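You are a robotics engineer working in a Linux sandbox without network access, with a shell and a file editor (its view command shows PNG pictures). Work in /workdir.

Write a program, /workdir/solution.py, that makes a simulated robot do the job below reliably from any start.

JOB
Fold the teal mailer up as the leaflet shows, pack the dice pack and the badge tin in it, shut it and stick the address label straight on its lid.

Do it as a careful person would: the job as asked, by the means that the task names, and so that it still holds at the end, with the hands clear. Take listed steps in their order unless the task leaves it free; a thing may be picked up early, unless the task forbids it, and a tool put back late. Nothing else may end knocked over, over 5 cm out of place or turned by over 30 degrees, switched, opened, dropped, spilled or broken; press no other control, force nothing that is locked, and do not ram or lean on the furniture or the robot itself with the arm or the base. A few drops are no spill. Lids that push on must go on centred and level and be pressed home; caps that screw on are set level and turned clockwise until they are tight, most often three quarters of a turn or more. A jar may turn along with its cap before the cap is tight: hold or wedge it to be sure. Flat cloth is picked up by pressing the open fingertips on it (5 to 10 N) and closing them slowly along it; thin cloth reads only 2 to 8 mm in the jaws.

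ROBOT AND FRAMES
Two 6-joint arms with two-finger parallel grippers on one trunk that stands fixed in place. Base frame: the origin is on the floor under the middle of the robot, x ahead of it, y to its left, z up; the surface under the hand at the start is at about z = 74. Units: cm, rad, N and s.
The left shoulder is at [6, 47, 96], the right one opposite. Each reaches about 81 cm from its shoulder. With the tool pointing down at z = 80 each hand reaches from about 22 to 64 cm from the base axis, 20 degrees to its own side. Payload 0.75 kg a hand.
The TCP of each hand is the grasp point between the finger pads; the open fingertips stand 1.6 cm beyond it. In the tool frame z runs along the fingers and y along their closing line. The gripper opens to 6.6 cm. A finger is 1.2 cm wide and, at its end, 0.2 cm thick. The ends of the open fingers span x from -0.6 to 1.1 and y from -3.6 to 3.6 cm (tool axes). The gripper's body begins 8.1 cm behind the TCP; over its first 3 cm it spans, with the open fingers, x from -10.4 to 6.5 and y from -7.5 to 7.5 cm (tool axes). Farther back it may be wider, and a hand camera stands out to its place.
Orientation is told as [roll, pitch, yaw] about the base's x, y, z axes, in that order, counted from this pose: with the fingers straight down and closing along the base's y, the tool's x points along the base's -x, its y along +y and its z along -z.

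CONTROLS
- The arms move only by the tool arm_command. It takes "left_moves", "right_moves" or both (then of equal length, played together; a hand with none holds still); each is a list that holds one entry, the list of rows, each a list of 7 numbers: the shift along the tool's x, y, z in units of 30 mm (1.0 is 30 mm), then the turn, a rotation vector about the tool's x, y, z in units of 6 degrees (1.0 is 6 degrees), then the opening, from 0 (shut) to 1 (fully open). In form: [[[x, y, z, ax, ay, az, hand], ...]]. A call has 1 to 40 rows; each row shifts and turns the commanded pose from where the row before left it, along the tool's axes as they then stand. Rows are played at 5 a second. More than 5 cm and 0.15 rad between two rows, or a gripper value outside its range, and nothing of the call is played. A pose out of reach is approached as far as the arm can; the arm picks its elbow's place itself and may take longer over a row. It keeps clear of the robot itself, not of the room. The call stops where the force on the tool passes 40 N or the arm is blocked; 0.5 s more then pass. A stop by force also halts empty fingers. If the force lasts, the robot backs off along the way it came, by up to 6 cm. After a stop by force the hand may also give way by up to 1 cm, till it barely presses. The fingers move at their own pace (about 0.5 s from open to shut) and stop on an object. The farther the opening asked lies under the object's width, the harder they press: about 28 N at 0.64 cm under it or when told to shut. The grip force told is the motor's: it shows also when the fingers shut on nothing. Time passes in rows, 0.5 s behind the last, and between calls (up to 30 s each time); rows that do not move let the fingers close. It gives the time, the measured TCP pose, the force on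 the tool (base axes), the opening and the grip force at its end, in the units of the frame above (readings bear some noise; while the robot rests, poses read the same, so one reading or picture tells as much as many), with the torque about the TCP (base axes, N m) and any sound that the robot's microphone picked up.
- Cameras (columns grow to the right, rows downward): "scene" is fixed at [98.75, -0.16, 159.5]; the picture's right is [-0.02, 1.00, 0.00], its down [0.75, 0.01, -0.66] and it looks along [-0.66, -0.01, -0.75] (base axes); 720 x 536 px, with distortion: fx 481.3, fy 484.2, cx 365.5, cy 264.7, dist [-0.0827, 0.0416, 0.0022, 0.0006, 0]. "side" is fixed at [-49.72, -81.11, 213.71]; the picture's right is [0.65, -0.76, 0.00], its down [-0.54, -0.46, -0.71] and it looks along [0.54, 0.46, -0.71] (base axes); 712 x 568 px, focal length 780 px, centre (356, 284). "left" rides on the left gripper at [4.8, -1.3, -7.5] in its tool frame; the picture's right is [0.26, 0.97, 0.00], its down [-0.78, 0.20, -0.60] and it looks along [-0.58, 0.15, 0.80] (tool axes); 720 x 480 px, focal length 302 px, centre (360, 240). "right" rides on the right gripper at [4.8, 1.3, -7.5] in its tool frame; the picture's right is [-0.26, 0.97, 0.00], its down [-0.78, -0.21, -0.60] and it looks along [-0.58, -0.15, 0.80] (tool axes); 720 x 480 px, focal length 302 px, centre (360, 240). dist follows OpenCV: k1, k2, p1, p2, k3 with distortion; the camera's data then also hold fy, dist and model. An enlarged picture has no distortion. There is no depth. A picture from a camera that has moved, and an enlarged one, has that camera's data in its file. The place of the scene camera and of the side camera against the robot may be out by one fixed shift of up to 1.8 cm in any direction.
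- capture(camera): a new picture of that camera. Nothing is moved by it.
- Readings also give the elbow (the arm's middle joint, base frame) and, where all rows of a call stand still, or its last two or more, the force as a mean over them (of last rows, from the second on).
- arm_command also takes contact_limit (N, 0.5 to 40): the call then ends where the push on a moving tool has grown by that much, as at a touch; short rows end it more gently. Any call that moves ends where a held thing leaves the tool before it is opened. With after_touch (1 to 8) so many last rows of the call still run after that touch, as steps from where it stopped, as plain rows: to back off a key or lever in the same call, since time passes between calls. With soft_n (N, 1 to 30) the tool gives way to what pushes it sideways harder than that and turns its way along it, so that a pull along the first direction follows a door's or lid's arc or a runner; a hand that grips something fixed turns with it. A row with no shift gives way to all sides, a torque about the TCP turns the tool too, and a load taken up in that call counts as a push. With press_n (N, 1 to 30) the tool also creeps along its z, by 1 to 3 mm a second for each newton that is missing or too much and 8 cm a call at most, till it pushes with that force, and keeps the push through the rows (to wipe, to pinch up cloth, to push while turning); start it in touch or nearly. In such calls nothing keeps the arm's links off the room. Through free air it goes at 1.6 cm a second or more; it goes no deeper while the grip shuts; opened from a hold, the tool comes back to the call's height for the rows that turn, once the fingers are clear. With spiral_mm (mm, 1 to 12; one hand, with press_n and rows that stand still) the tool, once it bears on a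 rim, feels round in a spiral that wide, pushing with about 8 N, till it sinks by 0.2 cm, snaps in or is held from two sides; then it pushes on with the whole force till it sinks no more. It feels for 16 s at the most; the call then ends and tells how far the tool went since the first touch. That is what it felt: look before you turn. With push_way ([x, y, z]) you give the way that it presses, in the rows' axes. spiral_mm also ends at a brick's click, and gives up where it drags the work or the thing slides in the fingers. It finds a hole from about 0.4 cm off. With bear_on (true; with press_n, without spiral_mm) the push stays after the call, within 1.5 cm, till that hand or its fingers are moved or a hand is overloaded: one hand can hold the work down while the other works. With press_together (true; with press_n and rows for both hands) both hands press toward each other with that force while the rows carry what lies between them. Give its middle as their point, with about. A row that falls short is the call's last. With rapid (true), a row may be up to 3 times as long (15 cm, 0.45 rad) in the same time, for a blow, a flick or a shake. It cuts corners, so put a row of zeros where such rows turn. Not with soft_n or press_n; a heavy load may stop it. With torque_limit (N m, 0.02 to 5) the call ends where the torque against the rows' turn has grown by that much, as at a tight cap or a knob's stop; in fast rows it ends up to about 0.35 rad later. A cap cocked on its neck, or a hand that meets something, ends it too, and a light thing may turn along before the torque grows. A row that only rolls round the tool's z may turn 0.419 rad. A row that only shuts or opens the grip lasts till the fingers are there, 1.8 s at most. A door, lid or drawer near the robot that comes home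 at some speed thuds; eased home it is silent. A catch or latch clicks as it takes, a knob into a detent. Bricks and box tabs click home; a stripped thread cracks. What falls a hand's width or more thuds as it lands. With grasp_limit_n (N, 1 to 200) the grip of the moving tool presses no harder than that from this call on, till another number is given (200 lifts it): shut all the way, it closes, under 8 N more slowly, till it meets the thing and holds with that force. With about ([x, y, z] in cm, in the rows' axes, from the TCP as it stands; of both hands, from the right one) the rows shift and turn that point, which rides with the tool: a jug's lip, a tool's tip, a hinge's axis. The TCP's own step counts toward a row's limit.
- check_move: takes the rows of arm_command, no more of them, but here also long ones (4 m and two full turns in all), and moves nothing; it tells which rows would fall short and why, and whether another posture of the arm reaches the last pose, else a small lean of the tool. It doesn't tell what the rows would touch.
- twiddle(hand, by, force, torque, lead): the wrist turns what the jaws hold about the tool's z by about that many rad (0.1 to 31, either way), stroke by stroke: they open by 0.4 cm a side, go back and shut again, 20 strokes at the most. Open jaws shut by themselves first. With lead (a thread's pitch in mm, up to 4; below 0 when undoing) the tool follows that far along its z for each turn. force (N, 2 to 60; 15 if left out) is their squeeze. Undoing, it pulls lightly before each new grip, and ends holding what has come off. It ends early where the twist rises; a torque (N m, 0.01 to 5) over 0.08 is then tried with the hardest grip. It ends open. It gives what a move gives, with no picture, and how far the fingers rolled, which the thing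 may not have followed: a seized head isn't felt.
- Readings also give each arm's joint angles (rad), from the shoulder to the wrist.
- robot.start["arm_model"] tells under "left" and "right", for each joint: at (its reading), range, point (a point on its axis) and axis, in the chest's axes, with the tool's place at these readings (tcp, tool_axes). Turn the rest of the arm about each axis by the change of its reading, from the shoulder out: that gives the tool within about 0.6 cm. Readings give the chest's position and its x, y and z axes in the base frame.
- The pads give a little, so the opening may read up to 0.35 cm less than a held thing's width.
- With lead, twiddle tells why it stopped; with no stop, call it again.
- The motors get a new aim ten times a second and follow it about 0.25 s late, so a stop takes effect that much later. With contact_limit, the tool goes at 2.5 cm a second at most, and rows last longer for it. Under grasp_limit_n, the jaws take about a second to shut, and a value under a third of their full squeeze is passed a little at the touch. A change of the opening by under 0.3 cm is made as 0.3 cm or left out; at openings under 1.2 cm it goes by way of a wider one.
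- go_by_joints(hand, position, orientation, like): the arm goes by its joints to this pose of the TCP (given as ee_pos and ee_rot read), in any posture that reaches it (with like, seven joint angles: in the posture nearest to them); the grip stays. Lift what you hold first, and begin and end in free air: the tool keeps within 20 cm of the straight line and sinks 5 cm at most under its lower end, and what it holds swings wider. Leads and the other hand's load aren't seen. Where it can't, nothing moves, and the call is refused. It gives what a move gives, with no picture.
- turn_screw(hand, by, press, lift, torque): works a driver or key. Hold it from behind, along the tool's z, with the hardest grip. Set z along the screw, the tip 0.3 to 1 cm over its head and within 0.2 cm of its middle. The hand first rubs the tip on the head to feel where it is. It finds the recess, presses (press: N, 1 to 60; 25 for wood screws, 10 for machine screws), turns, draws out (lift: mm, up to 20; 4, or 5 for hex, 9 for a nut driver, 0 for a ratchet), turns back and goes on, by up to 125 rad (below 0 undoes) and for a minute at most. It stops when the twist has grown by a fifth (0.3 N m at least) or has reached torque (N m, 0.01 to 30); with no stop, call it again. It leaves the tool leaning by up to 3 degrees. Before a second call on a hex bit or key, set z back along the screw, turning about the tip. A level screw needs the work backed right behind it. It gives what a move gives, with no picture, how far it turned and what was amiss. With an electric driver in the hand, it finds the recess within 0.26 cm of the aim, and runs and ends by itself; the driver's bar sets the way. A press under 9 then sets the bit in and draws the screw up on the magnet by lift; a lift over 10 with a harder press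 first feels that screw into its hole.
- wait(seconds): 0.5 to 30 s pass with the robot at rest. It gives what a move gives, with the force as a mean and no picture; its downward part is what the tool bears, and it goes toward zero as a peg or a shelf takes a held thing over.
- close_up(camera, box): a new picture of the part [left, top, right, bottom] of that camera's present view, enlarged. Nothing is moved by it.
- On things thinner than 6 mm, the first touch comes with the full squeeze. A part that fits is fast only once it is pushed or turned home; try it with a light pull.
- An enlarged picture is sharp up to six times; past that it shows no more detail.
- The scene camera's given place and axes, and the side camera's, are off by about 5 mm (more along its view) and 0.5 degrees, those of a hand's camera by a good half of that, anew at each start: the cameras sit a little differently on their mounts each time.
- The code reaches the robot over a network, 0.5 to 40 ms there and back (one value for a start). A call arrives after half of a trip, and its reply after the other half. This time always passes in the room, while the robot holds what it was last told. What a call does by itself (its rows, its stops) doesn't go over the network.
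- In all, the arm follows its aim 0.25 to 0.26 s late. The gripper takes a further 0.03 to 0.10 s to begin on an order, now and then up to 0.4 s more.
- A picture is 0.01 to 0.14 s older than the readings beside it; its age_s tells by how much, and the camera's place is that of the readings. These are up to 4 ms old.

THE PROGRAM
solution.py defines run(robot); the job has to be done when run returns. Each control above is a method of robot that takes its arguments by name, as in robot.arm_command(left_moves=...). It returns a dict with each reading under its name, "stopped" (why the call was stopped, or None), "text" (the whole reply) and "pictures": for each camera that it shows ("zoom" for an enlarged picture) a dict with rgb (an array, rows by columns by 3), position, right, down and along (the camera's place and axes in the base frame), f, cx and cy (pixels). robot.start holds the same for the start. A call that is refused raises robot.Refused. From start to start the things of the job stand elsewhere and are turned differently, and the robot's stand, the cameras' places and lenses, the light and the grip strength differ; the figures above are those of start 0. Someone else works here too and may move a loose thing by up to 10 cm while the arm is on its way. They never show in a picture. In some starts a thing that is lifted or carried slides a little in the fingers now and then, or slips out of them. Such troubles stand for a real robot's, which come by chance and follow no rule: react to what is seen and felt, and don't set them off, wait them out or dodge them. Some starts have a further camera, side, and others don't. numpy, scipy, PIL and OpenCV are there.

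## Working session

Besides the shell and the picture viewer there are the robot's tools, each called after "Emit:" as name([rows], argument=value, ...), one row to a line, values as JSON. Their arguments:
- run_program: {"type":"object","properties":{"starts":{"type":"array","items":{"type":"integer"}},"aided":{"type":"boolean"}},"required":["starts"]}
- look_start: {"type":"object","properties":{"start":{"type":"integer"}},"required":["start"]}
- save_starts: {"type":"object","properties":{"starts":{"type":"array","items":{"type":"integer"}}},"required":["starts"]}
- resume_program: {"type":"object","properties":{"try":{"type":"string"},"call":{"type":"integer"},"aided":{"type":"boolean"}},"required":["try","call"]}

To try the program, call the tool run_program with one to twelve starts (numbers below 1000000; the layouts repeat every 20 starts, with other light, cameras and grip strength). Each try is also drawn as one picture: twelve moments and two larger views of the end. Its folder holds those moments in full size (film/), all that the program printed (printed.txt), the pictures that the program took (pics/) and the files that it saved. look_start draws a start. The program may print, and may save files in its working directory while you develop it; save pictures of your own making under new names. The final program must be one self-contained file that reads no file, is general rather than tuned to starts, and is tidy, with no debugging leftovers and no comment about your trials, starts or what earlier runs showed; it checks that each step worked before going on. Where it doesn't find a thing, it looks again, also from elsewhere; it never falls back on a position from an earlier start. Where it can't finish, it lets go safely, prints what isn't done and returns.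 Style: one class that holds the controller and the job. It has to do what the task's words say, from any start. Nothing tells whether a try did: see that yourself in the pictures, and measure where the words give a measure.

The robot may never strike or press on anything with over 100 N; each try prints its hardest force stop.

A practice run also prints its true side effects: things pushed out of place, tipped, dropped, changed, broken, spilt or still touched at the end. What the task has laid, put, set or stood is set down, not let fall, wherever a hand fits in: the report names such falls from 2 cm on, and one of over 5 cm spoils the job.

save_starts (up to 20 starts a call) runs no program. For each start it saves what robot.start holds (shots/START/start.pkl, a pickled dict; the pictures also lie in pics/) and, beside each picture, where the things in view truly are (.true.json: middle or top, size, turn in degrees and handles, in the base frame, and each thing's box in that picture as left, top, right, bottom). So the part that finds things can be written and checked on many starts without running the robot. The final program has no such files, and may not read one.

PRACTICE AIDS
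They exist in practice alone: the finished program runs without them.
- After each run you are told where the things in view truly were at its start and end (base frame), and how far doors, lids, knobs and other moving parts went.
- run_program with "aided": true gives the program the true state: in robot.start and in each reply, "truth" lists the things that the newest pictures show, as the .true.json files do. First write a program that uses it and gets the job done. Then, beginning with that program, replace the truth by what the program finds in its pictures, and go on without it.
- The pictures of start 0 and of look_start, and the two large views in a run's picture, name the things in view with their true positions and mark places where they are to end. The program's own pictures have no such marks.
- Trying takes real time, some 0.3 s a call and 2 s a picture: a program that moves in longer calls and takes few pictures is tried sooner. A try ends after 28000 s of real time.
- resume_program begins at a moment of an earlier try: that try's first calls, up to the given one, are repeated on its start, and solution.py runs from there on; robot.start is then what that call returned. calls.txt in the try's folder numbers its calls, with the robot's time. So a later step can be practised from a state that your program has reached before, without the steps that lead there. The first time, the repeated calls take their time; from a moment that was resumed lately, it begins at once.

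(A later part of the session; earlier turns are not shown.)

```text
truly, at the start (base frame, cm): teal mailer middle [28.5, 1.1, 74.1], turned -72.0 degrees; dice pack middle [57.3, 46.5, 74.9], turned -69.0 degrees; teal mailer inside top [28.9, 1.2, 74.3], turned -72.0 degrees; badge tin middle [42.8, 43.5, 74.8], turned -7.0 degrees; address label middle [38.6, -39.0, 81.5], turned -59.0 degrees; teal mailer right outer wall middle [32.4, -10.6, 74.1], turned to -0.0 degrees (shut 90.0, open 0.0); teal mailer right back ear middle [39.9, -7.1, 74.1], turned to 0.0 degrees (shut 90.0, open 0.0); teal mailer right wall top middle [33.4, -13.7, 74.1], turned to 0.0 degrees (shut 90.0, open 0.0); teal mailer back wall middle [36.5, 3.7, 74.1], turned to -0.0 degrees (shut 90.0, open 0.0); teal mailer right inner wall middle [34.4, -16.8, 74.1], turned to 0.0 degrees (shut 90.0, open 0.0); teal mailer right front ear middle [24.3, -12.3, 74.1], turned to -0.0 degrees (shut 90.0, open 0.0); teal mailer right lid wing middle [47.5, -3.5, 74.1], turned to 0.0 degrees (shut 90.0, open 0.0); teal mailer front wall middle [20.6, -1.5, 74.1], turned to 0.0 degrees (shut 90.0, open 0.0); teal mailer lid middle [44.2, 6.3, 74.1], turned to -0.0 degrees (shut 90.0, open 0.0); teal mailer left lid wing middle [41.0, 16.1, 74.1], turned to 0.0 degrees (shut 90.0, open 0.0); teal mailer left back ear middle [32.8, 14.5, 74.1], turned to 0.0 degrees (shut 90.0, open 0.0)
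truly, at the end (base frame, cm): teal mailer middle [37.8, 2.4, 74.1], turned -94.0 degrees; dice pack middle [37.7, 5.7, 75.2], turned -3.0 degrees; teal mailer inside top [38.2, 2.4, 74.3], turned -94.0 degrees; badge tin middle [37.8, -0.6, 75.1], turned -89.0 degrees; address label middle [37.9, 0.4, 80.0], turned -94.0 degrees; teal mailer left wall top middle [38.4, 11.4, 80.0], turned to 91.9 degrees (shut 90.0, open 0.0); teal mailer left front ear middle [35.4, 11.6, 77.0], turned to 89.5 degrees (shut 90.0, open 0.0); label feeder middle [42.6, -36.5, 77.7], turned -60.0 degrees; teal mailer left outer wall middle [38.4, 11.7, 77.1], turned to 89.5 degrees (shut 90.0, open 0.0); teal mailer left lid wing middle [38.4, 10.2, 77.7], turned to 100.0 degrees (shut 90.0, open 0.0); teal mailer left inner wall middle [38.4, 11.0, 77.1], turned to 87.4 degrees (shut 90.0, open 0.0); teal mailer right wall top middle [37.2, -6.6, 80.0], turned to 93.4 degrees (shut 90.0, open 0.0); teal mailer left back ear middle [41.4, 11.2, 76.9], turned to 89.5 degrees (shut 90.0, open 0.0); teal mailer right outer wall middle [37.2, -6.9, 77.1], turned to 89.5 degrees (shut 90.0, open 0.0); teal mailer right front ear middle [34.1, -6.4, 77.0], turned to 89.5 degrees (shut 90.0, open 0.0); teal mailer right inner wall middle [37.2, -6.2, 77.1], turned to 85.9 degrees (shut 90.0, open 0.0)
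truly, parts that move: teal mailer right outer wall turns from 90 (shut) to 0 (open) degrees: -0 at the start, -4 to 90.5 on the way, 89.5 at the end; teal mailer right back ear turns from 90 (shut) to 0 (open) degrees: 0 at the start, -75.8 to 150.4 on the way, 89.5 at the end; teal mailer right wall top turns from 90 (shut) to 0 (open) degrees: 0 at the start, -0.7 to 98.9 on the way, 93.4 at the end; teal mailer back wall turns from 90 (shut) to 0 (open) degrees: -0 at the start, -0.1 to 161.9 on the way, 91 at the end; teal mailer right inner wall turns from 90 (shut) to 0 (open) degrees: 0 at the start, 0 to 109.7 on the way, 85.9 at the end; teal mailer right front ear turns from 90 (shut) to 0 (open) degrees: -0 at the start, -59.1 to 166.3 on the way, 89.5 at the end; teal mailer right lid wing turns from 90 (shut) to 0 (open) degrees: 0 at the start, 0 to 172 on the way, 99.8 at the end; teal mailer front wall turns from 90 (shut) to 0 (open) degrees: 0 at the start, 0 to 157.2 on the way, 89.4 at the end
The mailer is folded, packed, shut and labelled.

start 631: the program ran to its end; ended at 1286 s after 476 calls; force stops 0; side effects: none; picture: runs/137_start631/film.png
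truly, at the start (base frame, cm): teal mailer middle [33.8, -10.4, 74.1], turned -67.0 degrees; dice pack middle [42.5, 27.6, 74.9], turned -16.0 degrees; teal mailer inside top [34.1, -10.3, 74.3], turned -67.0 degrees; badge tin middle [57.0, 22.4, 74.8], turned 125.0 degrees; address label middle [33.0, -58.3, 81.5], turned -80.0 degrees; teal mailer left back ear middle [36.8, 3.3, 74.1], turned to 0.0 degrees (shut 90.0, open 0.0); teal mailer left wall top middle [27.6, 3.9, 74.1], turned to 0.0 degrees (shut 90.0, open 0.0); teal mailer left outer wall middle [28.9, 0.9, 74.1], turned to -0.0 degrees (shut 90.0, open 0.0); teal mailer left inner wall middle [26.4, 6.9, 74.1], turned to 0.0 degrees (shut 90.0, open 0.0); teal mailer left lid wing middle [44.9, 5.6, 74.1], turned to 0.0 degrees (shut 90.0, open 0.0); teal mailer back wall middle [41.5, -7.1, 74.1], turned to -0.0 degrees (shut 90.0, open 0.0); teal mailer left front ear middle [21.7, -3.2, 74.1], turned to -0.0 degrees (shut 90.0, open 0.0); teal mailer lid middle [49.0, -3.9, 74.1], turned to -0.0 degrees (shut 90.0, open 0.0); teal mailer front wall middle [26.1, -13.7, 74.1], turned to 0.0 degrees (shut 90.0, open 0.0); teal mailer right front ear middle [30.7, -24.1, 74.1], turned to -0.0 degrees (shut 90.0, open 0.0); teal mailer right outer wall middle [38.6, -21.7, 74.1], turned to -0.0 degrees (shut 90.0, open 0.0)
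truly, at the end (base frame, cm): teal mailer middle [38.1, 1.8, 74.1], turned -93.0 degrees; dice pack middle [37.8, 5.3, 75.2], turned 177.0 degrees; teal mailer inside top [38.5, 1.7, 74.3], turned -93.0 degrees; badge tin middle [37.8, -1.0, 75.1], turned 103.0 degrees; address label middle [38.1, 0.2, 80.0], turned -93.0 degrees; teal mailer left wall top middle [38.6, 10.8, 80.0], turned to 91.7 degrees (shut 90.0, open 0.0); teal mailer left front ear middle [35.5, 10.9, 77.0], turned to 89.5 degrees (shut 90.0, open 0.0); teal mailer right wall top middle [37.7, -7.3, 80.0], turned to 93.5 degrees (shut 90.0, open 0.0); teal mailer left outer wall middle [38.6, 11.1, 77.1], turned to 89.5 degrees (shut 90.0, open 0.0); teal mailer left inner wall middle [38.5, 10.4, 77.1], turned to 87.6 degrees (shut 90.0, open 0.0); teal mailer left lid wing middle [38.6, 9.6, 77.7], turned to 98.3 degrees (shut 90.0, open 0.0); teal mailer left back ear middle [41.5, 10.6, 76.9], turned to 89.5 degrees (shut 90.0, open 0.0); lead plug middle [41.4, 38.6, 74.7], turned -90.0 degrees; teal mailer right front ear middle [34.6, -7.1, 77.0], turned to 89.5 degrees (shut 90.0, open 0.0); teal mailer right outer wall middle [37.6, -7.6, 77.1], turned to 89.5 degrees (shut 90.0, open 0.0); motor lead middle [29.1, 42.2, 74.3]
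truly, parts that move: teal mailer left back ear turns from 90 (shut) to 0 (open) degrees: 0 at the start, -74.9 to 138.5 on the way, 89.5 at the end; teal mailer left wall top turns from 90 (shut) to 0 (open) degrees: 0 at the start, -0.6 to 93.8 on the way, 91.7 at the end; teal mailer left outer wall turns from 90 (shut) to 0 (open) degrees: -0 at the start, -0 to 90.4 on the way, 89.5 at the end; teal mailer left inner wall turns from 90 (shut) to 0 (open) degrees: 0 at the start, -0.3 to 111 on the way, 87.6 at the end; teal mailer left lid wing turns from 90 (shut) to 0 (open) degrees: 0 at the start, -5.5 to 170.1 on the way, 98.3 at the end; teal mailer back wall turns from 90 (shut) to 0 (open) degrees: -0 at the start, -0.1 to 161.6 on the way, 91 at the end; teal mailer left front ear turns from 90 (shut) to 0 (open) degrees: -0 at the start, -68.8 to 158.1 on the way, 89.5 at the end; teal mailer lid turns from 90 (shut) to 0 (open) degrees: -0 at the start, -3.8 to 91.5 on the way, 91.5 at the end
The mailer is folded, packed, shut and labelled.

start 844: the program ran to its end; ended at 1119 s after 410 calls; force stops 0; side effects: none; picture: runs/137_start844/film.png
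truly, at the start (base frame, cm): teal mailer middle [28.6, -1.1, 74.1], turned -97.0 degrees; dice pack middle [24.8, 27.8, 74.9], turned 49.0 degrees; teal mailer inside top [29.0, -1.1, 74.3], turned -97.0 degrees; badge tin middle [40.3, 39.6, 74.8], turned -103.0 degrees; address label middle [55.6, -47.4, 81.5], turned -110.0 degrees; teal mailer right back ear middle [35.4, -13.4, 74.1], turned to 0.0 degrees (shut 90.0, open 0.0); teal mailer right lid wing middle [43.9, -13.3, 74.1], turned to 0.0 degrees (shut 90.0, open 0.0); teal mailer right wall top middle [26.8, -16.6, 74.1], turned to 0.0 degrees (shut 90.0, open 0.0); teal mailer right outer wall middle [27.1, -13.3, 74.1], turned to -0.0 degrees (shut 90.0, open 0.0); teal mailer right inner wall middle [26.4, -19.8, 74.1], turned to 0.0 degrees (shut 90.0, open 0.0); teal mailer back wall middle [36.9, -2.1, 74.1], turned to -0.0 degrees (shut 90.0, open 0.0); teal mailer lid middle [45.0, -3.1, 74.1], turned to -0.0 degrees (shut 90.0, open 0.0); teal mailer tuck flap middle [52.8, -4.0, 74.1], turned to -0.0 degrees (shut 90.0, open 0.0); teal mailer right front ear middle [19.1, -11.4, 74.1], turned to -0.0 degrees (shut 90.0, open 0.0); teal mailer left outer wall middle [30.1, 11.1, 74.1], turned to -0.0 degrees (shut 90.0, open 0.0); teal mailer left front ear middle [21.8, 11.2, 74.1], turned to -0.0 degrees (shut 90.0, open 0.0)
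truly, at the end (base frame, cm): teal mailer middle [38.0, 2.2, 74.1], turned -92.0 degrees; dice pack middle [37.3, 5.6, 75.2], turned 177.0 degrees; teal mailer inside top [38.4, 2.2, 74.3], turned -92.0 degrees; badge tin middle [37.3, -0.8, 75.1], turned 174.0 degrees; address label middle [37.7, 0.5, 80.0], turned -93.0 degrees; teal mailer left wall top middle [38.4, 11.2, 80.0], turned to 92.0 degrees (shut 90.0, open 0.0); teal mailer left front ear middle [35.3, 11.3, 77.0], turned to 89.5 degrees (shut 90.0, open 0.0); teal mailer left outer wall middle [38.4, 11.5, 77.1], turned to 89.5 degrees (shut 90.0, open 0.0); teal mailer left lid wing middle [38.4, 10.0, 77.7], turned to 100.0 degrees (shut 90.0, open 0.0); teal mailer left inner wall middle [38.4, 10.8, 77.1], turned to 87.3 degrees (shut 90.0, open 0.0); teal mailer right wall top middle [37.6, -6.8, 80.0], turned to 93.0 degrees (shut 90.0, open 0.0); teal mailer left back ear middle [41.3, 11.1, 76.9], turned to 89.5 degrees (shut 90.0, open 0.0); teal mailer right outer wall middle [37.6, -7.1, 77.1], turned to 89.5 degrees (shut 90.0, open 0.0); teal mailer right front ear middle [34.5, -6.7, 77.0], turned to 89.5 degrees (shut 90.0, open 0.0); teal mailer right inner wall middle [37.6, -6.4, 77.1], turned to 86.3 degrees (shut 90.0, open 0.0); teal mailer right lid wing middle [37.7, -5.6, 77.7], turned to 100.0 degrees (shut 90.0, open 0.0)
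truly, parts that move: teal mailer right back ear turns from 90 (shut) to 0 (open) degrees: 0 at the start, -77.1 to 153.3 on the way, 89.5 at the end; teal mailer right lid wing turns from 90 (shut) to 0 (open) degrees: 0 at the start, 0 to 172 on the way, 100 at the end; teal mailer right wall top turns from 90 (shut) to 0 (open) degrees: 0 at the start, -0.6 to 99 on the way, 93 at the end; teal mailer right outer wall turns from 90 (shut) to 0 (open) degrees: -0 at the start, -3.6 to 90.5 on the way, 89.5 at the end; teal mailer right inner wall turns from 90 (shut) to 0 (open) degrees: 0 at the start, 0 to 107.4 on the way, 86.3 at the end; teal mailer back wall turns from 90 (shut) to 0 (open) degrees: -0 at the start, -0.1 to 162.2 on the way, 91.1 at the end; teal mailer lid turns from 90 (shut) to 0 (open) degrees: -0 at the start, -2.1 to 91.5 on the way, 91.5 at the end; teal mailer tuck flap turns from 90 (shut) to 0 (open) degrees: -0 at the start, -1.2 to 116 on the way, 88.1 at the end
The mailer is folded, packed, shut and labelled.

start 1057: the program ran to its end; ended at 1161 s after 418 calls; force stops 0; side effects: none; picture: runs/137_start1057/film.png
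truly, at the start (base frame, cm): teal mailer middle [27.7, -2.0, 74.1], turned -76.0 degrees; dice pack middle [38.9, 36.6, 74.9], turned 100.0 degrees; teal mailer inside top [28.1, -1.9, 74.3], turned -76.0 degrees; badge tin middle [62.2, 31.9, 74.8], turned 169.0 degrees; address label middle [45.2, -48.6, 81.5], turned -107.0 degrees; teal mailer right outer wall middle [30.7, -13.9, 74.1], turned to -0.0 degrees (shut 90.0, open 0.0); teal mailer right wall top middle [31.4, -17.1, 74.1], turned to 0.0 degrees (shut 90.0, open 0.0); teal mailer right back ear middle [38.4, -11.1, 74.1], turned to 0.0 degrees (shut 90.0, open 0.0); teal mailer right inner wall middle [32.2, -20.2, 74.1], turned to 0.0 degrees (shut 90.0, open 0.0); teal mailer right front ear middle [22.5, -15.0, 74.1], turned to -0.0 degrees (shut 90.0, open 0.0); teal mailer back wall middle [35.9, 0.0, 74.1], turned to -0.0 degrees (shut 90.0, open 0.0); teal mailer right lid wing middle [46.3, -8.1, 74.1], turned to 0.0 degrees (shut 90.0, open 0.0); teal mailer front wall middle [19.6, -3.9, 74.1], turned to 0.0 degrees (shut 90.0, open 0.0); teal mailer left back ear middle [33.0, 11.0, 74.1], turned to 0.0 degrees (shut 90.0, open 0.0); teal mailer left lid wing middle [41.4, 12.0, 74.1], turned to 0.0 degrees (shut 90.0, open 0.0); teal mailer left outer wall middle [24.8, 10.0, 74.1], turned to -0.0 degrees (shut 90.0, open 0.0)
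truly, at the end (base frame, cm): teal mailer middle [37.3, 2.0, 74.1], turned -90.0 degrees; dice pack middle [36.7, 5.4, 75.2], turned 0.0 degrees; teal mailer inside top [37.7, 2.0, 74.3], turned -90.0 degrees; badge tin middle [36.6, -1.3, 75.1], turned -34.0 degrees; address label middle [37.5, 0.1, 80.0], turned -91.0 degrees; teal mailer left wall top middle [37.3, 11.0, 80.0], turned to 92.8 degrees (shut 90.0, open 0.0); teal mailer left front ear middle [34.3, 11.0, 77.0], turned to 89.5 degrees (shut 90.0, open 0.0); teal mailer left outer wall middle [37.3, 11.4, 77.1], turned to 89.5 degrees (shut 90.0, open 0.0); teal mailer left inner wall middle [37.3, 10.7, 77.1], turned to 86.5 degrees (shut 90.0, open 0.0); teal mailer left lid wing middle [37.4, 9.8, 77.7], turned to 99.9 degrees (shut 90.0, open 0.0); teal mailer right wall top middle [37.2, -7.0, 80.0], turned to 93.5 degrees (shut 90.0, open 0.0); teal mailer left back ear middle [40.3, 11.0, 76.9], turned to 89.5 degrees (shut 90.0, open 0.0); teal mailer right outer wall middle [37.2, -7.3, 77.1], turned to 89.5 degrees (shut 90.0, open 0.0); teal mailer right inner wall middle [37.2, -6.6, 77.1], turned to 85.8 degrees (shut 90.0, open 0.0); teal mailer right lid wing middle [37.3, -5.8, 77.7], turned to 99.9 degrees (shut 90.0, open 0.0); teal mailer right back ear middle [40.2, -7.0, 76.9], turned to 89.5 degrees (shut 90.0, open 0.0)
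truly, parts that move: teal mailer right outer wall turns from 90 (shut) to 0 (open) degrees: -0 at the start, -3.2 to 90.5 on the way, 89.5 at the end; teal mailer right wall top turns from 90 (shut) to 0 (open) degrees: 0 at the start, -0.8 to 98.9 on the way, 93.5 at the end; teal mailer right back ear turns from 90 (shut) to 0 (open) degrees: 0 at the start, -76.5 to 153.8 on the way, 89.5 at the end; teal mailer right inner wall turns from 90 (shut) to 0 (open) degrees: 0 at the start, 0 to 109.8 on the way, 85.8 at the end; teal mailer right front ear turns from 90 (shut) to 0 (open) degrees: -0 at the start, -54.7 to 163.5 on the way, 89.5 at the end; teal mailer back wall turns from 90 (shut) to 0 (open) degrees: -0 at the start, -0 to 162 on the way, 91 at the end; teal mailer right lid wing turns from 90 (shut) to 0 (open) degrees: 0 at the start, 0 to 172 on the way, 99.9 at the end; teal mailer front wall turns from 90 (shut) to 0 (open) degrees: 0 at the start, 0 to 155.8 on the way, 89.4 at the end
Trying again: the arm stopped: stopped in row 39 (left hand): the held thing left the tool; the commanded pose is now the measured one
The mailer is folded, packed, shut and labelled.
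```

```bash
cd /workdir && ls runs/137_start215/pics | grep png | tr '\n' ' '; sed -n 1,84p runs/137_start215/calls.txt | cut -c1-40 | awk '{printf "%s:%s ", $1, substr($4,1,3)}'; echo; P=$(ls runs/137_start215/pics | grep png | tail -12 | cut -c1-3 | tr '\n' ' '); dev/m 137_start215 4 330 $P; sed -n 140,305p solution.py
```

```text
000_left.png 000_right.png 000_scene.png 000_side.png 003_left.png 004_right.png 007_left.png 008_right.png 010_left.png 011_right.png 014_left.png 015_right.png 017_left.png 018_right.png 021_left.png 022_right.png 025_left.png 026_right.png 028_left.png 031_left.png 033_left.png 035_left.png 039_left.png 041_left.png 044_left.png 046_left.png 049_left.png 051_left.png 055_left.png 065_left.png 067_left.png 068_right.png 081_left.png 082_right.png 090_left.png 091_right.png 094_left.png 095_right.png 1:go_ 2:go_ 3:cap 4:cap 5:arm 6:cap 7:cap 8:arm 9:cap 10:cap 11:arm 12:cap 13:cap 14:arm 15:cap 16:cap 17:arm 18:cap 19:cap 20:arm 21:cap 22:cap 23:arm 24:cap 25:arm 26:cap 27:arm 28:cap 29:arm 30:cap 31:arm 32:arm 33:cap 34:arm 35:cap 36:arm 37:cap 38:arm 39:cap 40:arm 41:cap 42:arm 43:cap 44:arm 45:arm 46:cap 47:arm 48:arm 49:arm 50:arm 51:arm 52:arm 53:cap 54:arm 55:cap 56:cap 57:arm 58:arm 59:arm 60:arm 61:arm 62:arm 63:arm 64:arm 65:arm 66:cap 67:cap 68:go_ 69:go_ 70:arm 71:arm 72:go_ 73:go_ 74:cap 75:cap 76:arm 77:cap 78:cap 79:go_ 80:go_ 81:arm 82:arm 83:go_ 84:go_ 
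        return [(x, -y) for x, y in half[::-1]]

    panels = {
        'base': (None, None, None, mirrored([(9.33, -5.4), (9.33, 5.4)])),
        'front': ('base', (0, -5.4), (-1, 0, 0), mirrored([(.5, -10.4), (1, -11.28), (9, -11.28), (9, -5.4)])),
        'back': ('base', (0, 5.4), (1, 0, 0), mirrored([(9, 5.4), (9, 11.29)])),
        'lid': ('back', (0, 11.29), (1, 0, 0), mirrored([(8.22, 11.29), (8.22, 21.73)])),
        'tuck': ('lid', (0, 21.73), (1, 0, 0), mirrored([(7.67, 21.73), (7.67, 25), (7.4, 26), (6.67, 26.73), (5.67, 27)]))}
    ear = [(9, 5.74), (13.45, 5.74), (13.9, 6.1), (13.9, 9.5), (11.3, 10.95), (9, 11.05)]
    tabbed = [(21.57, 1.9), (21.92, 2), (21.92, 3.75), (21.57, 3.85), (21.57, 4.8), (15.92, 5.06)]
    wing = [(8.22, 11.4), (9.32, 11.87), (10.44, 12.56), (11.9, 14.11), (13.14, 16.02), (13.14, 19.3), (8.22, 21.06)]
    for side, hand in HANDS.items():
        for name, parent, crease, outline in (
                ('front ear', 'front', 9, flipped(ear)), ('back ear', 'back', 9, ear), ('wing', 'lid', 8.22, wing),
                ('outer wall', 'base', 9.33, [(9.33, -5.51), (15.23, -5.51), (15.23, 5.51), (9.33, 5.51)]),
                ('wall top', hand + ' outer wall', 15.23, [(15.23, -5.08), (15.92, -5.08), (15.92, 5.08), (15.23, 5.08)]),
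                ('inner wall', hand + ' wall top', 15.92, flipped(tabbed) + tabbed)):
            panels[f'{hand} {name}'] = (parent, (side * crease, 0), (0, -side, 0), [(side * x, y) for x, y in outline][::side])
    return panels


PANELS = blank_panels()
NAMES = list(PANELS)
CARD = .3


def panel_frames(folds):
    """Turn and shift of every panel from its place in the flat blank, for crease angles by name."""
    turns, shifts = [np.eye(3)], [np.zeros(3)]
    for name in NAMES[1:]:
        parent, point, axis, _ = PANELS[name]
        R, t = turns[NAMES.index(parent)], shifts[NAMES.index(parent)]
        Q, p = turn(np.radians(folds.get(name, 0)) * vec(*axis)), vec(*point, CARD / 2)
        turns.append(R @ Q)
        shifts.append(t + R @ (p - Q @ p))
    return np.array(turns), np.array(shifts)


def on_panel(folds, name, x, y, z=CARD / 2):
    """Where a point of the flat blank lies under the given folds, and how its panel is turned."""
    turns, shifts = panel_frames(folds)
    i = NAMES.index(name)
    return shifts[i] + turns[i] @ [x, y, z], turns[i]


def blank_chart():
    """A picture of the flat blank, 20 px per cm, that holds each panel's number and -1 beside the card."""
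    chart = np.full((1200, 1200), -1, np.int32)
    for i, name in enumerate(NAMES):
        cv2.fillPoly(chart, [np.round((np.array(PANELS[name][3]) + 30) * 20).astype(np.int32)], i)
    return chart


CHART = blank_chart()


def panel_at(points):
    cell = np.clip(np.round((points[..., :2] + 30) * 20), 0, 1199).astype(int)
    return CHART[cell[..., 1], cell[..., 0]]


def rim_points(outline, gap):
    """Points along a counter-clockwise outline, and the outward normals there."""
    points, normals = [], []
    for a, b in zip(np.array(outline, float), np.roll(outline, -1, 0)):
        count = int(np.linalg.norm(b - a) / gap)
        for u in (np.arange(count) + .5) / max(count, 1):
            points.append([*(a + (b - a) * u), 0])
            normals.append(unit([b[1] - a[1], a[0] - b[0], 0]))
    return np.array(points), np.array(normals)


def blank_rims():
    rims = [rim_points(PANELS[name][3], .5) for name in NAMES]
    points, normals = (np.vstack(part) for part in zip(*rims))
    panel = np.concatenate([np.full(len(rim[0]), i) for i, rim in enumerate(rims)])
    return points, normals, panel, panel_at(points + normals * .1) < 0


RIM, RIM_NORMAL, RIM_PANEL, RIM_CUT = blank_rims()


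def finger_rims():
    """Points on the outline of the open fingers as a hand camera sees them, and the outline's direction."""
    points, directions = [], []
    for finger in (1, -1):
        a, b, c = vec(-.176, 3.338, 1.588), vec(.803, 3.338, 1.588), vec(.803, 3.612, 1.588)
        for start, end, steps in ((a, b, np.linspace(.2, .8, 8)), (a + [-1.05, .282, -3], a, np.linspace(0, .9, 10)),
                                  (c, c + [.538, .975, -2.5], np.linspace(.12, 1, 10))):
            points += [(start + (end - start) * u) * [1, finger, 1] for u in steps]
            directions += [unit(end - start) * [finger, 1, finger]] * len(steps)
    return np.array(points), np.array(directions)


FINGER_RIM, FINGER_WAY = finger_rims()
GRID = np.mgrid[8:720:16, 8:480:16].reshape(2, -1).T.astype(float)


def project(points, eye, axes):
    """Pixels and depths of points for a hand camera."""
    d = (points - eye) @ axes
    depth = np.maximum(d[..., 2], .5)
    return d[..., :2] / depth[..., None] * FOCAL + CENTRE, depth


def rays(pixels, axes):
    return np.c_[(pixels - CENTRE) / FOCAL, np.ones(len(pixels))] @ axes.T


def across(pixels, ahead):
    """Unit normals of the picture lines from pixels to ahead."""
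    t = ahead - pixels
    return np.c_[-t[:, 1], t[:, 0]] / (np.linalg.norm(t, axis=1)[:, None] + 1e-9)


def sample(image, pixels, outside=0.):
    return map_coordinates(image, [pixels[..., 1], pixels[..., 0]], order=1, cval=outside)


def find_edges(image, pixels, normals, reach, hidden):
    """Looks along each normal, reach pixels either way, for the best fall in the image: its place and size."""
    step = np.maximum(reach / 16, .4)[:, None]
    offsets, half = step * np.arange(-16, 17), np.maximum(step, 1.2)

    def along(image, offsets, outside=0.):
        return sample(image, pixels[:, None] + normals[:, None] * offsets[..., None], outside)

    fall = np.clip(along(image, offsets - half) - along(image, offsets + half), 0, None)
    fall *= (along(hidden, offsets, 1.) < .1) & (np.abs(offsets) <= np.maximum(reach, 2.5)[:, None])
    best = (fall * (1 - .02 * np.abs(np.arange(-16, 17)))).argmax(1)
    weight = fall * (np.abs(offsets - offsets[np.arange(len(best)), best, None]) <= 1.7 * half)
    shift = (weight * offsets).sum(1) / (weight.sum(1) + 1e-9)
    return pixels + normals * shift[:, None], fall.max(1)


def box_frame(pose):
    return vec(pose[0], pose[1], TABLE), turn([0, 0, pose[2]])


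def soften(residuals, scale):
    """Residuals whose squares grow only slowly past the scale, so that stray edges count for little."""
    return np.sign(residuals) * scale * np.sqrt(np.log1p((residuals / scale) ** 2))


def prism(outline, low, high):
    return np.array([(x, y, z) for x, y in outline for z in (low, high)], float)


def oblong(length, width):
    return [(x * length / 2, y * width / 2) for x in (-1, 1) for y in (-1, 1)]


DICE, TIN, LABEL, HELD_LABEL = 'dice pack', 'badge tin', 'address label', 'held label'
FEEDER_TOP, LID_TOP = 7.5, 6.1
SHAPES = {DICE: prism(oblong(5.4, 3.7), 0, 1.8),
          TIN: prism([(2.35 * np.cos(a), 2.35 * np.sin(a)) for a in np.arange(20) * np.pi / 10], .7, 1.7),
          LABEL: prism(oblong(8, 7), 0, 0),
          HELD_LABEL: np.array([(4, -3.5, .2), (4, 3.5, -.5), (0, 3.5, -1.3), (-3.75, 3.4, -2.7), (-3.9, -3.45, -1.4)])}
TURNS = {DICE: (0, 90), TIN: (0,), LABEL: (0, 90), HELD_LABEL: (0, 90, 180, 270)}


def colour_masks(image, name):
    """Where a picture has a thing's colour, from loose to strict."""
    red, green, blue = image.transpose(2, 0, 1)
    if name == DICE:
        return [(np.minimum(red, blue) - green) / (image.max(2) + 25) > level for level in (.04, .09)]
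```

View /workdir/v/a.png

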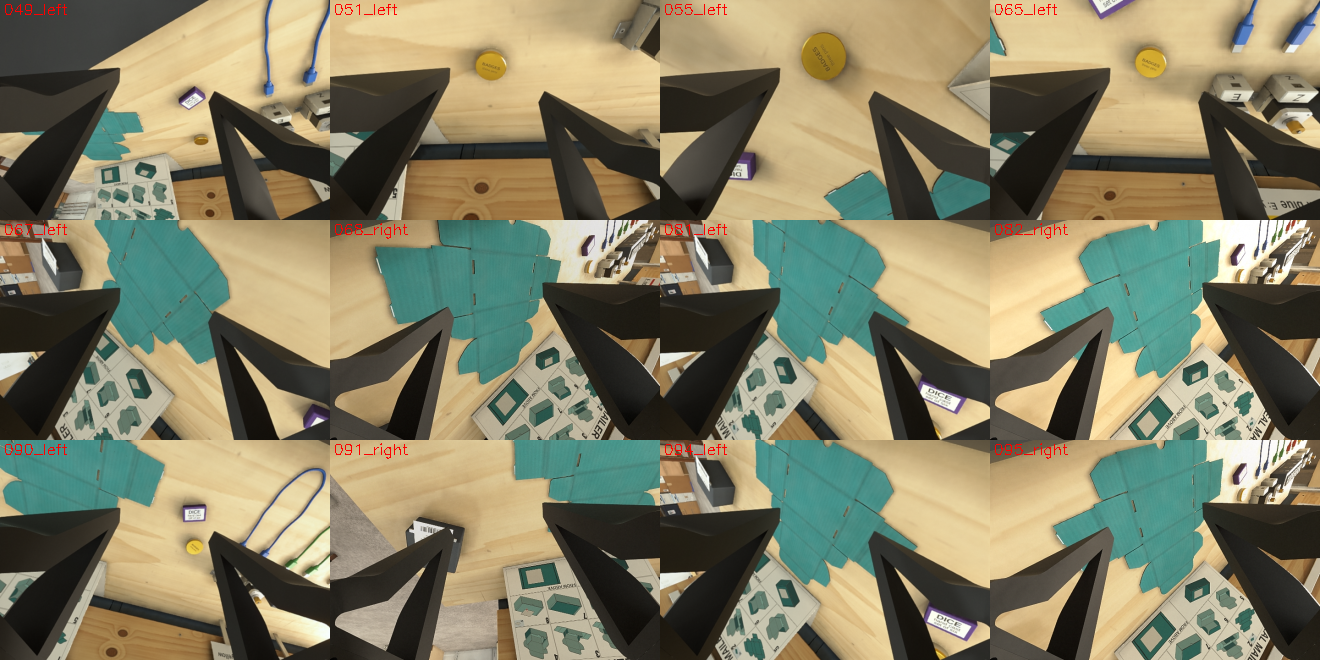

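```bash
cd /workdir && sed -n 590,860p solution.py
```

```text
    # Seeing

    def lens(self, side, cal):
        """Place and axes of a hand's camera in its tool frame."""
        axes = np.array([[-.256 * side, .9667, 0], [-.775, -.205 * side, -.597], [-.577, -.153 * side, .802]]).T
        return vec(4.81, 1.28 * side, -7.53) + cal[9:12], turn(cal[12:15]) @ Rotation.from_matrix(axes).as_matrix()

    def camera(self, side, q, cal):
        tcp, R = self.true_pose(side, q, cal)
        eye, axes = self.lens(side, cal)
        return tcp + R @ eye, R @ axes

    def look(self, side):
        rgb = self.call('capture', camera=HANDS[side])['pictures'][HANDS[side]]['rgb']
        return self.make_view(side, self.joints(side), rgb)

    def make_view(self, side, q, rgb):
        """A hand's picture, its colours balanced on the grey fingers, with where it is teal and where the robot hides the view."""
        fingers = np.zeros(rgb.shape[:2], np.uint8)
        for finger in (-1, 1):
            corners = project((FINGER_CORNERS + [0, self.width(side) / 2, 0]) * [1, finger, 1], *self.lens(side, self.cal[side]))[0]
            cv2.fillConvexPoly(fingers, cv2.convexHull(corners.astype(np.int32)), 1)
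        if side not in self.balance:
            grey = np.median(rgb[fingers > 0], 0) + 1
            self.balance[side] = np.clip(FINGER_HUE * grey[1] / grey, .8, 1.25).astype(np.float32)
        image = cv2.GaussianBlur(rgb * self.balance[side], (0, 0), .6)
        cyan = (image[..., 1] + image[..., 2]) / 2
        tealness = (cyan - image[..., 0]) / (cyan + 12)
        dark = ((image.max(2) < 88) & (tealness < .25) & (tealness > -.3)).astype(np.uint8)
        dark = cv2.morphologyEx(dark, cv2.MORPH_OPEN, np.ones((11, 11))) | fingers
        dark[[0, -1]] = dark[:, [0, -1]] = 1
        eye, axes = self.camera(side, q, self.cal[side])
        return dict(side=side, q=q, eye=eye, axes=axes, image=image, teal=np.clip((tealness - .12) / .3, 0, 1),
                    hidden=cv2.dilate(dark, np.ones((7, 7))).astype(np.float32))

    def card_frames(self, pose, folds):
        origin, B = box_frame(pose)
        turns, shifts = panel_frames(folds)
        return B @ turns, origin + shifts @ B.T

    def card_depths(self, view, pixels, turns, shifts):
        """For each pixel and panel, how far off the panel lies there; endless where it is missed."""
        eyes = np.einsum('pji,pj->pi', turns, view['eye'] - shifts)
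        ways = (rays(pixels, view['axes']) @ turns).transpose(1, 0, 2)
        far = (CARD / 2 - eyes[:, 2]) / (ways[..., 2] + 1e-9)
        return np.where((panel_at(eyes + ways * far[..., None]) == np.arange(len(NAMES))) & (far > 0), far, np.inf)

    def card_edges(self, view, pose, folds, reach):
        """Seeks the card's edges that should show in a view, reach cm around where the model has them.

        Returns the edge points in the flat blank, their panels, the pixels found with their normals,
        and for each point whether it was found.
        """
        turns, shifts = self.card_frames(pose, folds)
        eye, axes = view['eye'], view['axes']
        eyes = np.einsum('pji,pj->pi', turns, eye - shifts)
        flat = RIM + UP * CARD * (eyes[RIM_PANEL, 2:] > CARD / 2)
        R = turns[RIM_PANEL]
        points = np.einsum('nij,nj->ni', R, flat) + shifts[RIM_PANEL]
        outward = np.einsum('nij,nj->ni', R, RIM_NORMAL)
        pixels, depth = project(points, eye, axes)
        normals = across(pixels, project(points + np.cross(R[:, :, 2], outward) * .05, eye, axes)[0])
        normals *= np.sign(((project(points + outward * .05, eye, axes)[0] - pixels) * normals).sum(1))[:, None]
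        to_eye = (eye - points) / np.linalg.norm(eye - points, axis=1)[:, None]

        def other_card(pixels):
            depths = self.card_depths(view, pixels, turns, shifts)
            return np.where(np.arange(len(NAMES)) != RIM_PANEL[:, None], depths, np.inf).min(1)

        cut_shows = RIM_CUT & (CARD * FOCAL / depth * (outward * to_eye).sum(1) > 2)
        beyond = np.where(RIM_CUT, 3, .45 * FOCAL / depth)[:, None]
        shows = (other_card(pixels) > depth - .4) & (cut_shows | np.isinf(other_card(pixels + beyond * normals)))
        shows &= RIM_CUT | np.isinf(self.card_depths(view, pixels + beyond * normals, turns, shifts).min(1))
        shows &= (depth > 4) & (np.abs((R[:, :, 2] * to_eye).sum(1)) > .2) & (sample(view['hidden'], pixels, 1.) < .1)
        shows &= ~np.isin(RIM_PANEL, [NAMES.index(name) for name in self.locked if 'ear' in name or 'inner' in name])
        found, fall = find_edges(view['teal'], pixels[shows], normals[shows], reach * FOCAL / depth[shows], view['hidden'])
        return flat[shows], RIM_PANEL[shows], found, normals[shows], fall > .35

    def misfit(self, edges, frames, eye, axes):
        """How far the found edges lie from the model's, in cm."""
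        flat, panel, found, normals, seen = edges
        pixels, depth = project(np.einsum('nij,nj->ni', frames[0][panel], flat) + frames[1][panel], eye, axes)
        return (((pixels - found) * normals).sum(1) * depth / FOCAL)[seen]

    def fit_card(self, views, pose, folds, free, reaches=(1.5, 1.5, .9, .5, .3, .2)):
        """Fits the mailer's pose and the free creases to the views: the pose, the folds and what was found."""
        start = x = np.r_[pose, [folds[name] for name in free]]
        spread = np.r_[2, 2, .1, [15.] * len(free)]

        def state(x):
            return x[:3], {**folds, **dict(zip(free, x[3:]))}

        for reach in reaches:
            edges = [self.card_edges(view, *state(x), reach) for view in views]

            def residuals(x):
                frames = self.card_frames(*state(x))
                misfits = [self.misfit(e, frames, view['eye'], view['axes']) for e, view in zip(edges, views)]
                return np.r_[soften(np.concatenate(misfits), reach / 3) * 4, (x - start) / spread]

            x = least_squares(residuals, x, x_scale=spread, max_nfev=8).x
        return *state(x), np.concatenate([e[4] for e in edges])

    def outline_error(self, views, pose, folds):
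        """The share of the teal, the leaflet's apart, on which the views and the model disagree."""
        frames, wrong, teal = self.card_frames(pose, folds), 0, 1
        for view in views:
            pixels = GRID[sample(view['hidden'], GRID) < .1]
            covered = np.isfinite(self.card_depths(view, pixels, *frames).min(1))
            ways = rays(pixels, view['axes'])
            ahead = view['eye'] + ways * (LEAFLET[0] - view['eye'][0]) / np.maximum(ways[:, :1], 1e-3)
            seen = (sample(view['teal'], pixels) > .5) & (covered | (np.abs(ahead - LEAFLET) > (1, 38, 17)).any(1))
            wrong += (covered != seen).sum()
            teal += seen.sum()
        return wrong / teal

    def search_card(self, views):
        """The mailer's rough pose, wherever it may lie."""
        def error(pose):
            return self.outline_error(views, pose, self.folds)

        starts = [self.box + [x, y, a] for x in (-7, 0, 7) for y in (-8, 0, 8) for a in (-.5, 0, .5)]
        ends = []
        for pose in sorted(starts, key=error)[:3]:
            for step in (3, 3, 3, 2, 2, 1, 1, .5, .5):
                for axis in np.diag([1, 1, .05]) * step:
                    pose = min((pose, pose - axis, pose + axis), key=error)
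            ends.append(pose)
        return min(ends, key=error)

    def scan_folds(self, views, scan):
        """The folds that fit the views best, with the creases in scan tried over their ranges (from, to)."""
        moved = []
        for i, name in enumerate(NAMES[1:], 1):
            if name in scan or NAMES.index(PANELS[name][0]) in moved:
                moved.append(i)

        def score(folds):
            edges = [self.card_edges(view, self.box, folds, .25) for view in views]
            found = sum((np.where(e[4], 1, -1.5) * np.isin(e[1], moved)).sum() for e in edges)
            return found - 300 * self.outline_error(views, self.box, folds)

        ends = []
        starts = [{name: low + share * (high - low) for name, (low, high) in scan.items()} for share in (0, .55) if len(scan) > 1]
        for start in [{}] + starts:
            folds = {**self.folds, **start}
            for name, (low, high) in scan.items():
                folds = max(({**folds, name: float(angle)} for angle in range(low, high + 1, 4)), key=score)
            ends.append(folds)
        return max(ends, key=score)

    def survey(self, scan=None):
        """Looks with both hands and updates the mailer's pose and its creases.

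        The creases in scan are sought over their whole range (from, to), the others near where they were.
        """
        views = [self.look(side) for side in HANDS]
        scan = scan or {}
        free = [name for name, angle in self.folds.items() if name in scan or abs(angle) > 5 and name not in self.locked]
        for lost in (False, True):
            if lost:
                self.box = self.search_card(views)
            self.box = self.fit_card(views, self.box, self.folds, [], (1.5, 1.5, .8, .4))[0]
            self.folds = self.scan_folds(views, scan)
            self.box, self.folds, found = self.fit_card(views, self.box, self.folds, free, (.8, .5, .3, .2))
            self.mismatch = self.outline_error(views, self.box, self.folds)
            if found.sum() > 40 and found.mean() > .6 and self.mismatch < .55:
                return
        raise RuntimeError('the mailer does not look as expected')

    def free_edges(self, view, pose):
        """The flat blank's edges in a view whose camera is not well known yet."""
        view = dict(view)
        frames = self.card_frames(pose, self.folds)
        for reach in (2.5, 2.5, 1.8, 1.2, .7, .45, .3, .2):
            edges = self.card_edges(view, pose, self.folds, reach)

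            def residuals(x):
                misfit = self.misfit(edges, frames, view['eye'] + x[:3], turn(x[3:]) @ view['axes'])
                return np.r_[soften(misfit, reach / 5) * 16, x[:3] * .3, x[3:] * 3]

            x = least_squares(residuals, np.zeros(6), x_scale=[1] * 3 + [.05] * 3, max_nfev=8).x
            view['eye'], view['axes'] = view['eye'] + x[:3], turn(x[3:]) @ view['axes']
        return self.card_edges(view, pose, self.folds, .2)

    def finger_edges(self, view, reach):
        """The outline of the open fingers, which ties the camera to the fingertips."""
        lens = self.lens(view['side'], self.cal[view['side']])
        pixels = project(FINGER_RIM, *lens)[0]
        normals = across(pixels, project(FINGER_RIM + FINGER_WAY * .01, *lens)[0])
        found, fall = find_edges(view['image'].max(2), pixels, normals, np.full(len(pixels), reach), 0 * view['hidden'])
        return found, normals * (fall > 20)[:, None]

    def fit_arms(self, sightings):
        """Fits both arms' calibration and the blank's pose in each set of views; tells how well they agree."""
        spread = np.r_[CAL_SPREAD, CAL_SPREAD, [5, 5, .2] * len(sightings)]
        poses = np.concatenate([pose for pose, _ in sightings])
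        x, mean = np.r_[self.cal[LEFT], self.cal[RIGHT], poses], np.r_[CAL_MEAN, CAL_MEAN, poses]
        for reach in (16, 8, 3):
            fingers = [[self.finger_edges(view, reach) for view in views] for _, views in sightings]

            def residuals(x):
                cal, misfits = {LEFT: x[:15], RIGHT: x[15:30]}, []
                for (_, views), outlines, pose in zip(sightings, fingers, x[30:].reshape(-1, 3)):
                    frames = self.card_frames(pose, self.folds)
                    for view, (found, normals) in zip(views, outlines):
                        side = view['side']
                        misfits.append(self.misfit(view['edges'], frames, *self.camera(side, view['q'], cal[side])) * 15)
                        misfits.append(((project(FINGER_RIM, *self.lens(side, cal[side]))[0] - found) * normals).sum(1))
                return np.r_[soften(np.concatenate(misfits), reach / 3) * .3, (x - mean) / spread]

            fit = least_squares(residuals, x, x_scale=spread, max_nfev=15)
            x = fit.x
            self.cal, self.box = {LEFT: x[:15], RIGHT: x[15:30]}, x[-3:]
        return (np.abs(fit.fun) < .3).mean()

    def calibrate(self, outlooks):
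        """Looks at the flat blank from several sides and calibrates the arms on it."""
        views = []
        middle, axes = self.in_box((self.box[0], self.box[1] / 2, SQUARE))
        for (x, y, z), by, azimuth, roll in outlooks:
            self.swing({side: key(middle + axes @ vec(side * x, y, z), axes @ tilt(side, by, azimuth, roll), 1)
                        for side in HANDS})
            views += [self.look(side) for side in HANDS]
        pose = self.search_card(views[:6])
        for view in views:
            view['edges'] = self.free_edges(view, pose)
        before, sightings = self.cal, self.sightings + [(pose, views)]
        if sum(view['edges'][4].sum() for view in views) < 300 or self.fit_arms(sightings) < .7:
            self.cal, self.box = before, pose
            raise RuntimeError('the pictures of the flat mailer do not agree')
        self.sightings = sightings
        self.stand_by(*HANDS)

    def find_thing(self, view, name, floor):
        """Fits a thing's outline to the blobs of its colour: how much of it is met, and its place."""
        eye, axes, shape = view['eye'], view['axes'], SHAPES[name] + UP * floor
        best, height = (0, None), TABLE + shape[:, 2].max()
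        extent = cv2.contourArea(cv2.convexHull(shape[:, :2].astype(np.float32)))
        for mask in colour_masks(view['image'], name):
            mask = cv2.morphologyEx(mask.astype(np.uint8), cv2.MORPH_CLOSE, np.ones((3, 3)))
            for contour in cv2.findContours(mask, cv2.RETR_EXTERNAL, cv2.CHAIN_APPROX_NONE)[0]:
                pixels = contour[::max(1, len(contour) // 120), 0].astype(float)
                ways = rays(pixels, axes)
                if len(pixels) < 40 or ways[:, 2].max() > -.2:
                    continue
                flat = (eye + ways * ((height - eye[2]) / ways[:, 2:]))[:, :2].astype(np.float32)
                middle, _, angle = cv2.minAreaRect(flat)
                if not (.25 < cv2.contourArea(cv2.convexHull(flat)) / extent < 2.5 and 15 < middle[0] < 78):
                    continue

                def misfit(place):
                    origin, B = box_frame(place)
                    corners, depth = project(origin + shape @ B.T, eye, axes)
                    corners = corners[cv2.convexHull(corners.astype(np.float32), returnPoints=False)[:, 0]]
                    normals = -across(corners, np.roll(corners, -1, 0))
                    outside = (pixels @ normals.T - (corners * normals).sum(1)).max(1) + .5
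                    return outside * depth.mean() / FOCAL, cv2.arcLength(corners.astype(np.float32), True)

                for quarter in TURNS[name]:
                    start = place = vec(*middle, np.radians(angle + quarter))
                    for scale in (.4, .12):
                        place = least_squares(lambda x: np.r_[soften(misfit(x)[0], scale), (x - start) * .05],
                                              place, x_scale=[1, 1, .3], max_nfev=10).x
                    off, around = misfit(place)
                    met = np.exp(-(off / .25) ** 2).mean() * min(1, cv2.arcLength(contour, True) / around)
                    if met > best[0]:
                        best = met, place
        return best

    # Working the card
```

```bash
cd /workdir && cp solution.py /tmp/final_137.py && cat dev/hook.py | cut -c1-230; ls runs/137_start219/pics | grep png | cut -c1-5 | tail -n +78 | head -40 | tr '\n' ' '; dev/mk 0 2
```

```text
# ---- development wrapper (never in the final build)
import base64, copy, pickle, time, traceback, inspect
LOG = open('log.txt', 'w')
def log(*a):
    LOG.write(' '.join(str(np.round(x, 1).tolist()) if isinstance(x, (np.ndarray, float, list)) else str(x) for x in a).replace(',', '').replace('-0.0', '0') + '\n'); LOG.flush()
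print = lambda *a: log('PRINT', *[str(x)[:90] for x in a])
def short(n): return ''.join(w[0] for w in {'front': 'front wall', 'back': 'back wall', 'tuck': 'tuck flap'}.get(n, n.replace(' wing', ' lid wing')).split())
AB = {short(n): n for n in NAMES[1:]}
KEEP = ('balance', 'labelled', 'outlook', 'locked', 'box', 'folds', 'places', 'clicked', 'cal', 'sense', 'finger', 'sent', 'aim', 'push', 'jaw', 'gauge', 'T', 'TF', 'shown')
class Dev(MailerPacker):
    n = 0; gauge = None; fmax = 0
    def __init__(s, robot):
        s.T = {}; s.TF = {}; s.shown = {}; s.rec = []; s.marks = {}; s.pics = 0; s.t0 = time.process_time()
        super().__init__(robot)
        if STATE:
            s.__dict__.update(pickle.loads(base64.b64decode(STATE))); s.sightings = [1, 2]
    def state(s): return copy.deepcopy({k: getattr(s, k) for k in KEEP} | {'n': s.n})
    def where(s): return '<'.join([f.function for f in inspect.stack(0) if f.function not in ('call', 'play', 'move', 'go', '<lambda>', 'insist', 'send', '<module>', 'where', 'wrapped', 'run')][:3])
    def call(s, name, **a):
        r = super().call(name, **a); s.n += 1
        for t in r.get('truth', []):
            s.T[t['name']] = t
            if 'now' in t: s.TF[AB.get(''.join(w[0] for w in t['name'][12:].split()), t['name'])] = t['now']
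        if 'click' in r['text']: log(s.n, 'CLICK', s.where())
        elif 'heard' in r['text']: log(s.n, [l for l in r['text'].split('\n') if 'heard' in l], s.where())
        if r['stopped']: log(s.n, 'STOP', r['stopped'][11:75], s.where())
        s.rec.append(dict(n=s.n, name=name, where=s.where(), t=s.reading['clock'], w=[s.width(k) for k in HANDS], F=[s.reading[h + '_ft_force'] for h in HANDS.values()], tip=[s.tip(k) for k in HANDS], goal=[s.goal(k)[0] for k in H
        return r
    def play(s, steps):
        names = {f.function for f in inspect.stack(0)}
        if not PEEK or PEEK[0] not in names or names & {'swing', 'leave', 'press_strip', 'pin', 'steady'}: return super().play(steps)
        n = PEEK[1]
        for i in range(0, max(map(len, steps.values())), n):
            part = {k: p[i:i + n] for k, p in steps.items() if p[i:i + n]}; old = dict(s.TF); super().play(part); m = s.n
            for cam in PEEK[2:]: s.call('capture', camera=cam)
            log(m, *[x for k in part for x in ('LR'[k > 0], s.tip(k), s.tip(k) - s.goal(k)[0], '%.2f' % s.width(k), vec(*s.reading[HANDS[k] + '_ft_force']).round().astype(int))], *['%s=%.0f' % (short(k), v) for k, v in s.TF.items(
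    def label_truth(s, always=0):
        t, b = s.T.get(LABEL), s.true_box()
        if not always and 'label' not in PEEK[0] or t is None: return ''
        o, B = box_frame(b); return vec(*(B.T @ (t['centre'] - o) - LABEL_SPOT), (t['yaw'] - np.degrees(b[2]) + 90) % 180 - 90)
    def true_box(s):
        m = s.T.get('teal mailer')
        return None if m is None else vec(*m['centre'][:2], np.radians(m['yaw']))
    def look(s, side):
        v = super().look(side)
        s.rec[-1].update(locked=set(s.locked), side=side, q=v['q'], cal=copy.deepcopy(s.cal), box=s.box.copy(), folds=dict(s.folds), TF=dict(s.TF), T=copy.deepcopy({k: t for k, t in s.T.items() if 'now' not in t}), gauge=s.gauge)
        return v
    def fit_arms(s, sightings):
        g = super().fit_arms(sightings); b = s.true_box()
        if b is not None: s.gauge = s.box - b
        log(s.n, 'cal agree %.2f' % g, 'edges', [int(v['edges'][4].sum()) for v in sightings[-1][1]], 'box', s.box * [1, 1, 57.3], 'gauge', None if b is None else s.gauge * [1, 1, 57.3])
        if VERBOSE:
            for k in HANDS: log('   ', np.degrees(s.cal[k][:6]), s.cal[k][6:12] * 10, np.degrees(s.cal[k][12:]))
        return g
    def fit_card(s, views, *a):
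        r = super().fit_card(views, *a); s.quality = (int(r[2].sum()), int(100 * r[2].sum() / max(1, len(r[2]))), int(100 * s.outline_error(views, r[0], r[1]))); return r
    def survey(s, scan=None):
        try: super().survey(scan)
        finally:
            s.marks['s%d' % s.n] = s.state()
            s.rec[-1].update(scan=scan, after=(s.box.copy(), dict(s.folds))); b = s.true_box()
            out = []
            for k, v in s.folds.items():
                t = s.TF.get(k, np.nan if b is None else 0); old = s.shown.get(k, (0, 0))
                if k in (scan or {}) or abs(v - old[0]) > 5 or abs(t - old[1]) > 5: out.append('%s %.0f/%.0f' % (short(k), v, t)); s.shown[k] = (v, t)
            log(s.n, s.rec[-3]['where'].split('<')[-1][:12] if len(s.rec) > 2 else '', s.box * [1, 1, 57.3] if b is None or s.gauge is None else (s.box - b - s.gauge) * [1, 1, 57.3], *s.quality, '|', *out)
    def find_thing(s, view, name, floor):
        met, p = super().find_thing(view, name, floor); t = s.T.get(name); s.rec[-1].update(thing=name, floor=floor)
        e = '' if p is None else p * [1, 1, 57.3] if t is None or s.gauge is None else vec(*(p[:2] - t['centre'][:2] - s.gauge[:2]), 0 if name == TIN else (np.degrees(p[2]) - t['yaw'] + 90) % 180 - 90)
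        log(s.n, ' ', name.split()[-1], 'met %.2f' % met, e); return met, p
    def see_label(s, *a):
        m, Q = super().see_label(*a); log(s.n, 'label off', (m - LABEL_SPOT)[:2], float(np.degrees(Q[1, 0])), 'true', s.label_truth(1)); return m, Q
    def clutter(s, spot):
        c = super().clutter(spot); log(s.n, 'clutter', spot, '%.3f' % c); return c
    def stages(s):
        def wrap(i, name, f):
            def wrapped():
                s.marks[i] = s.state(); log(f'== {i} {name} @{s.n} t={s.reading["clock"]:.0f} cpu={time.process_time() - s.t0:.0f}')
                f()
            return name, wrapped
        return [wrap(i, *st) for i, st in enumerate(super().stages())][FIRST:LAST + 1]
    def withdraw(s):
        s.marks.setdefault('w%d' % s.n, s.state()); s.marks.setdefault(LAST + 1, s.state()); super().withdraw()
def run(robot):
    d = Dev(robot)
    try: d.run()
    except Exception: log('EXC', traceback.format_exc()[-700:])
    finally:
        log('END', d.n, 't', d.reading['clock']); pickle.dump(dict(rec=d.rec, marks=d.marks), open('rec.pkl', 'wb'))
319_l 322_l 334_l 337_l 338_r 340_l 342_l 344_l 347_l 349_l 351_l 353_l 355_l 357_l 359_l 361_l 363_l 365_l 367_l 369_l 371_l 373_l 375_l 377_l 379_l 381_l 383_l 393_l 396_l 397_r 399_l 401_l 403_l 405_l 407_l 409_l 411_l 413_l 415_l 417_l 
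```

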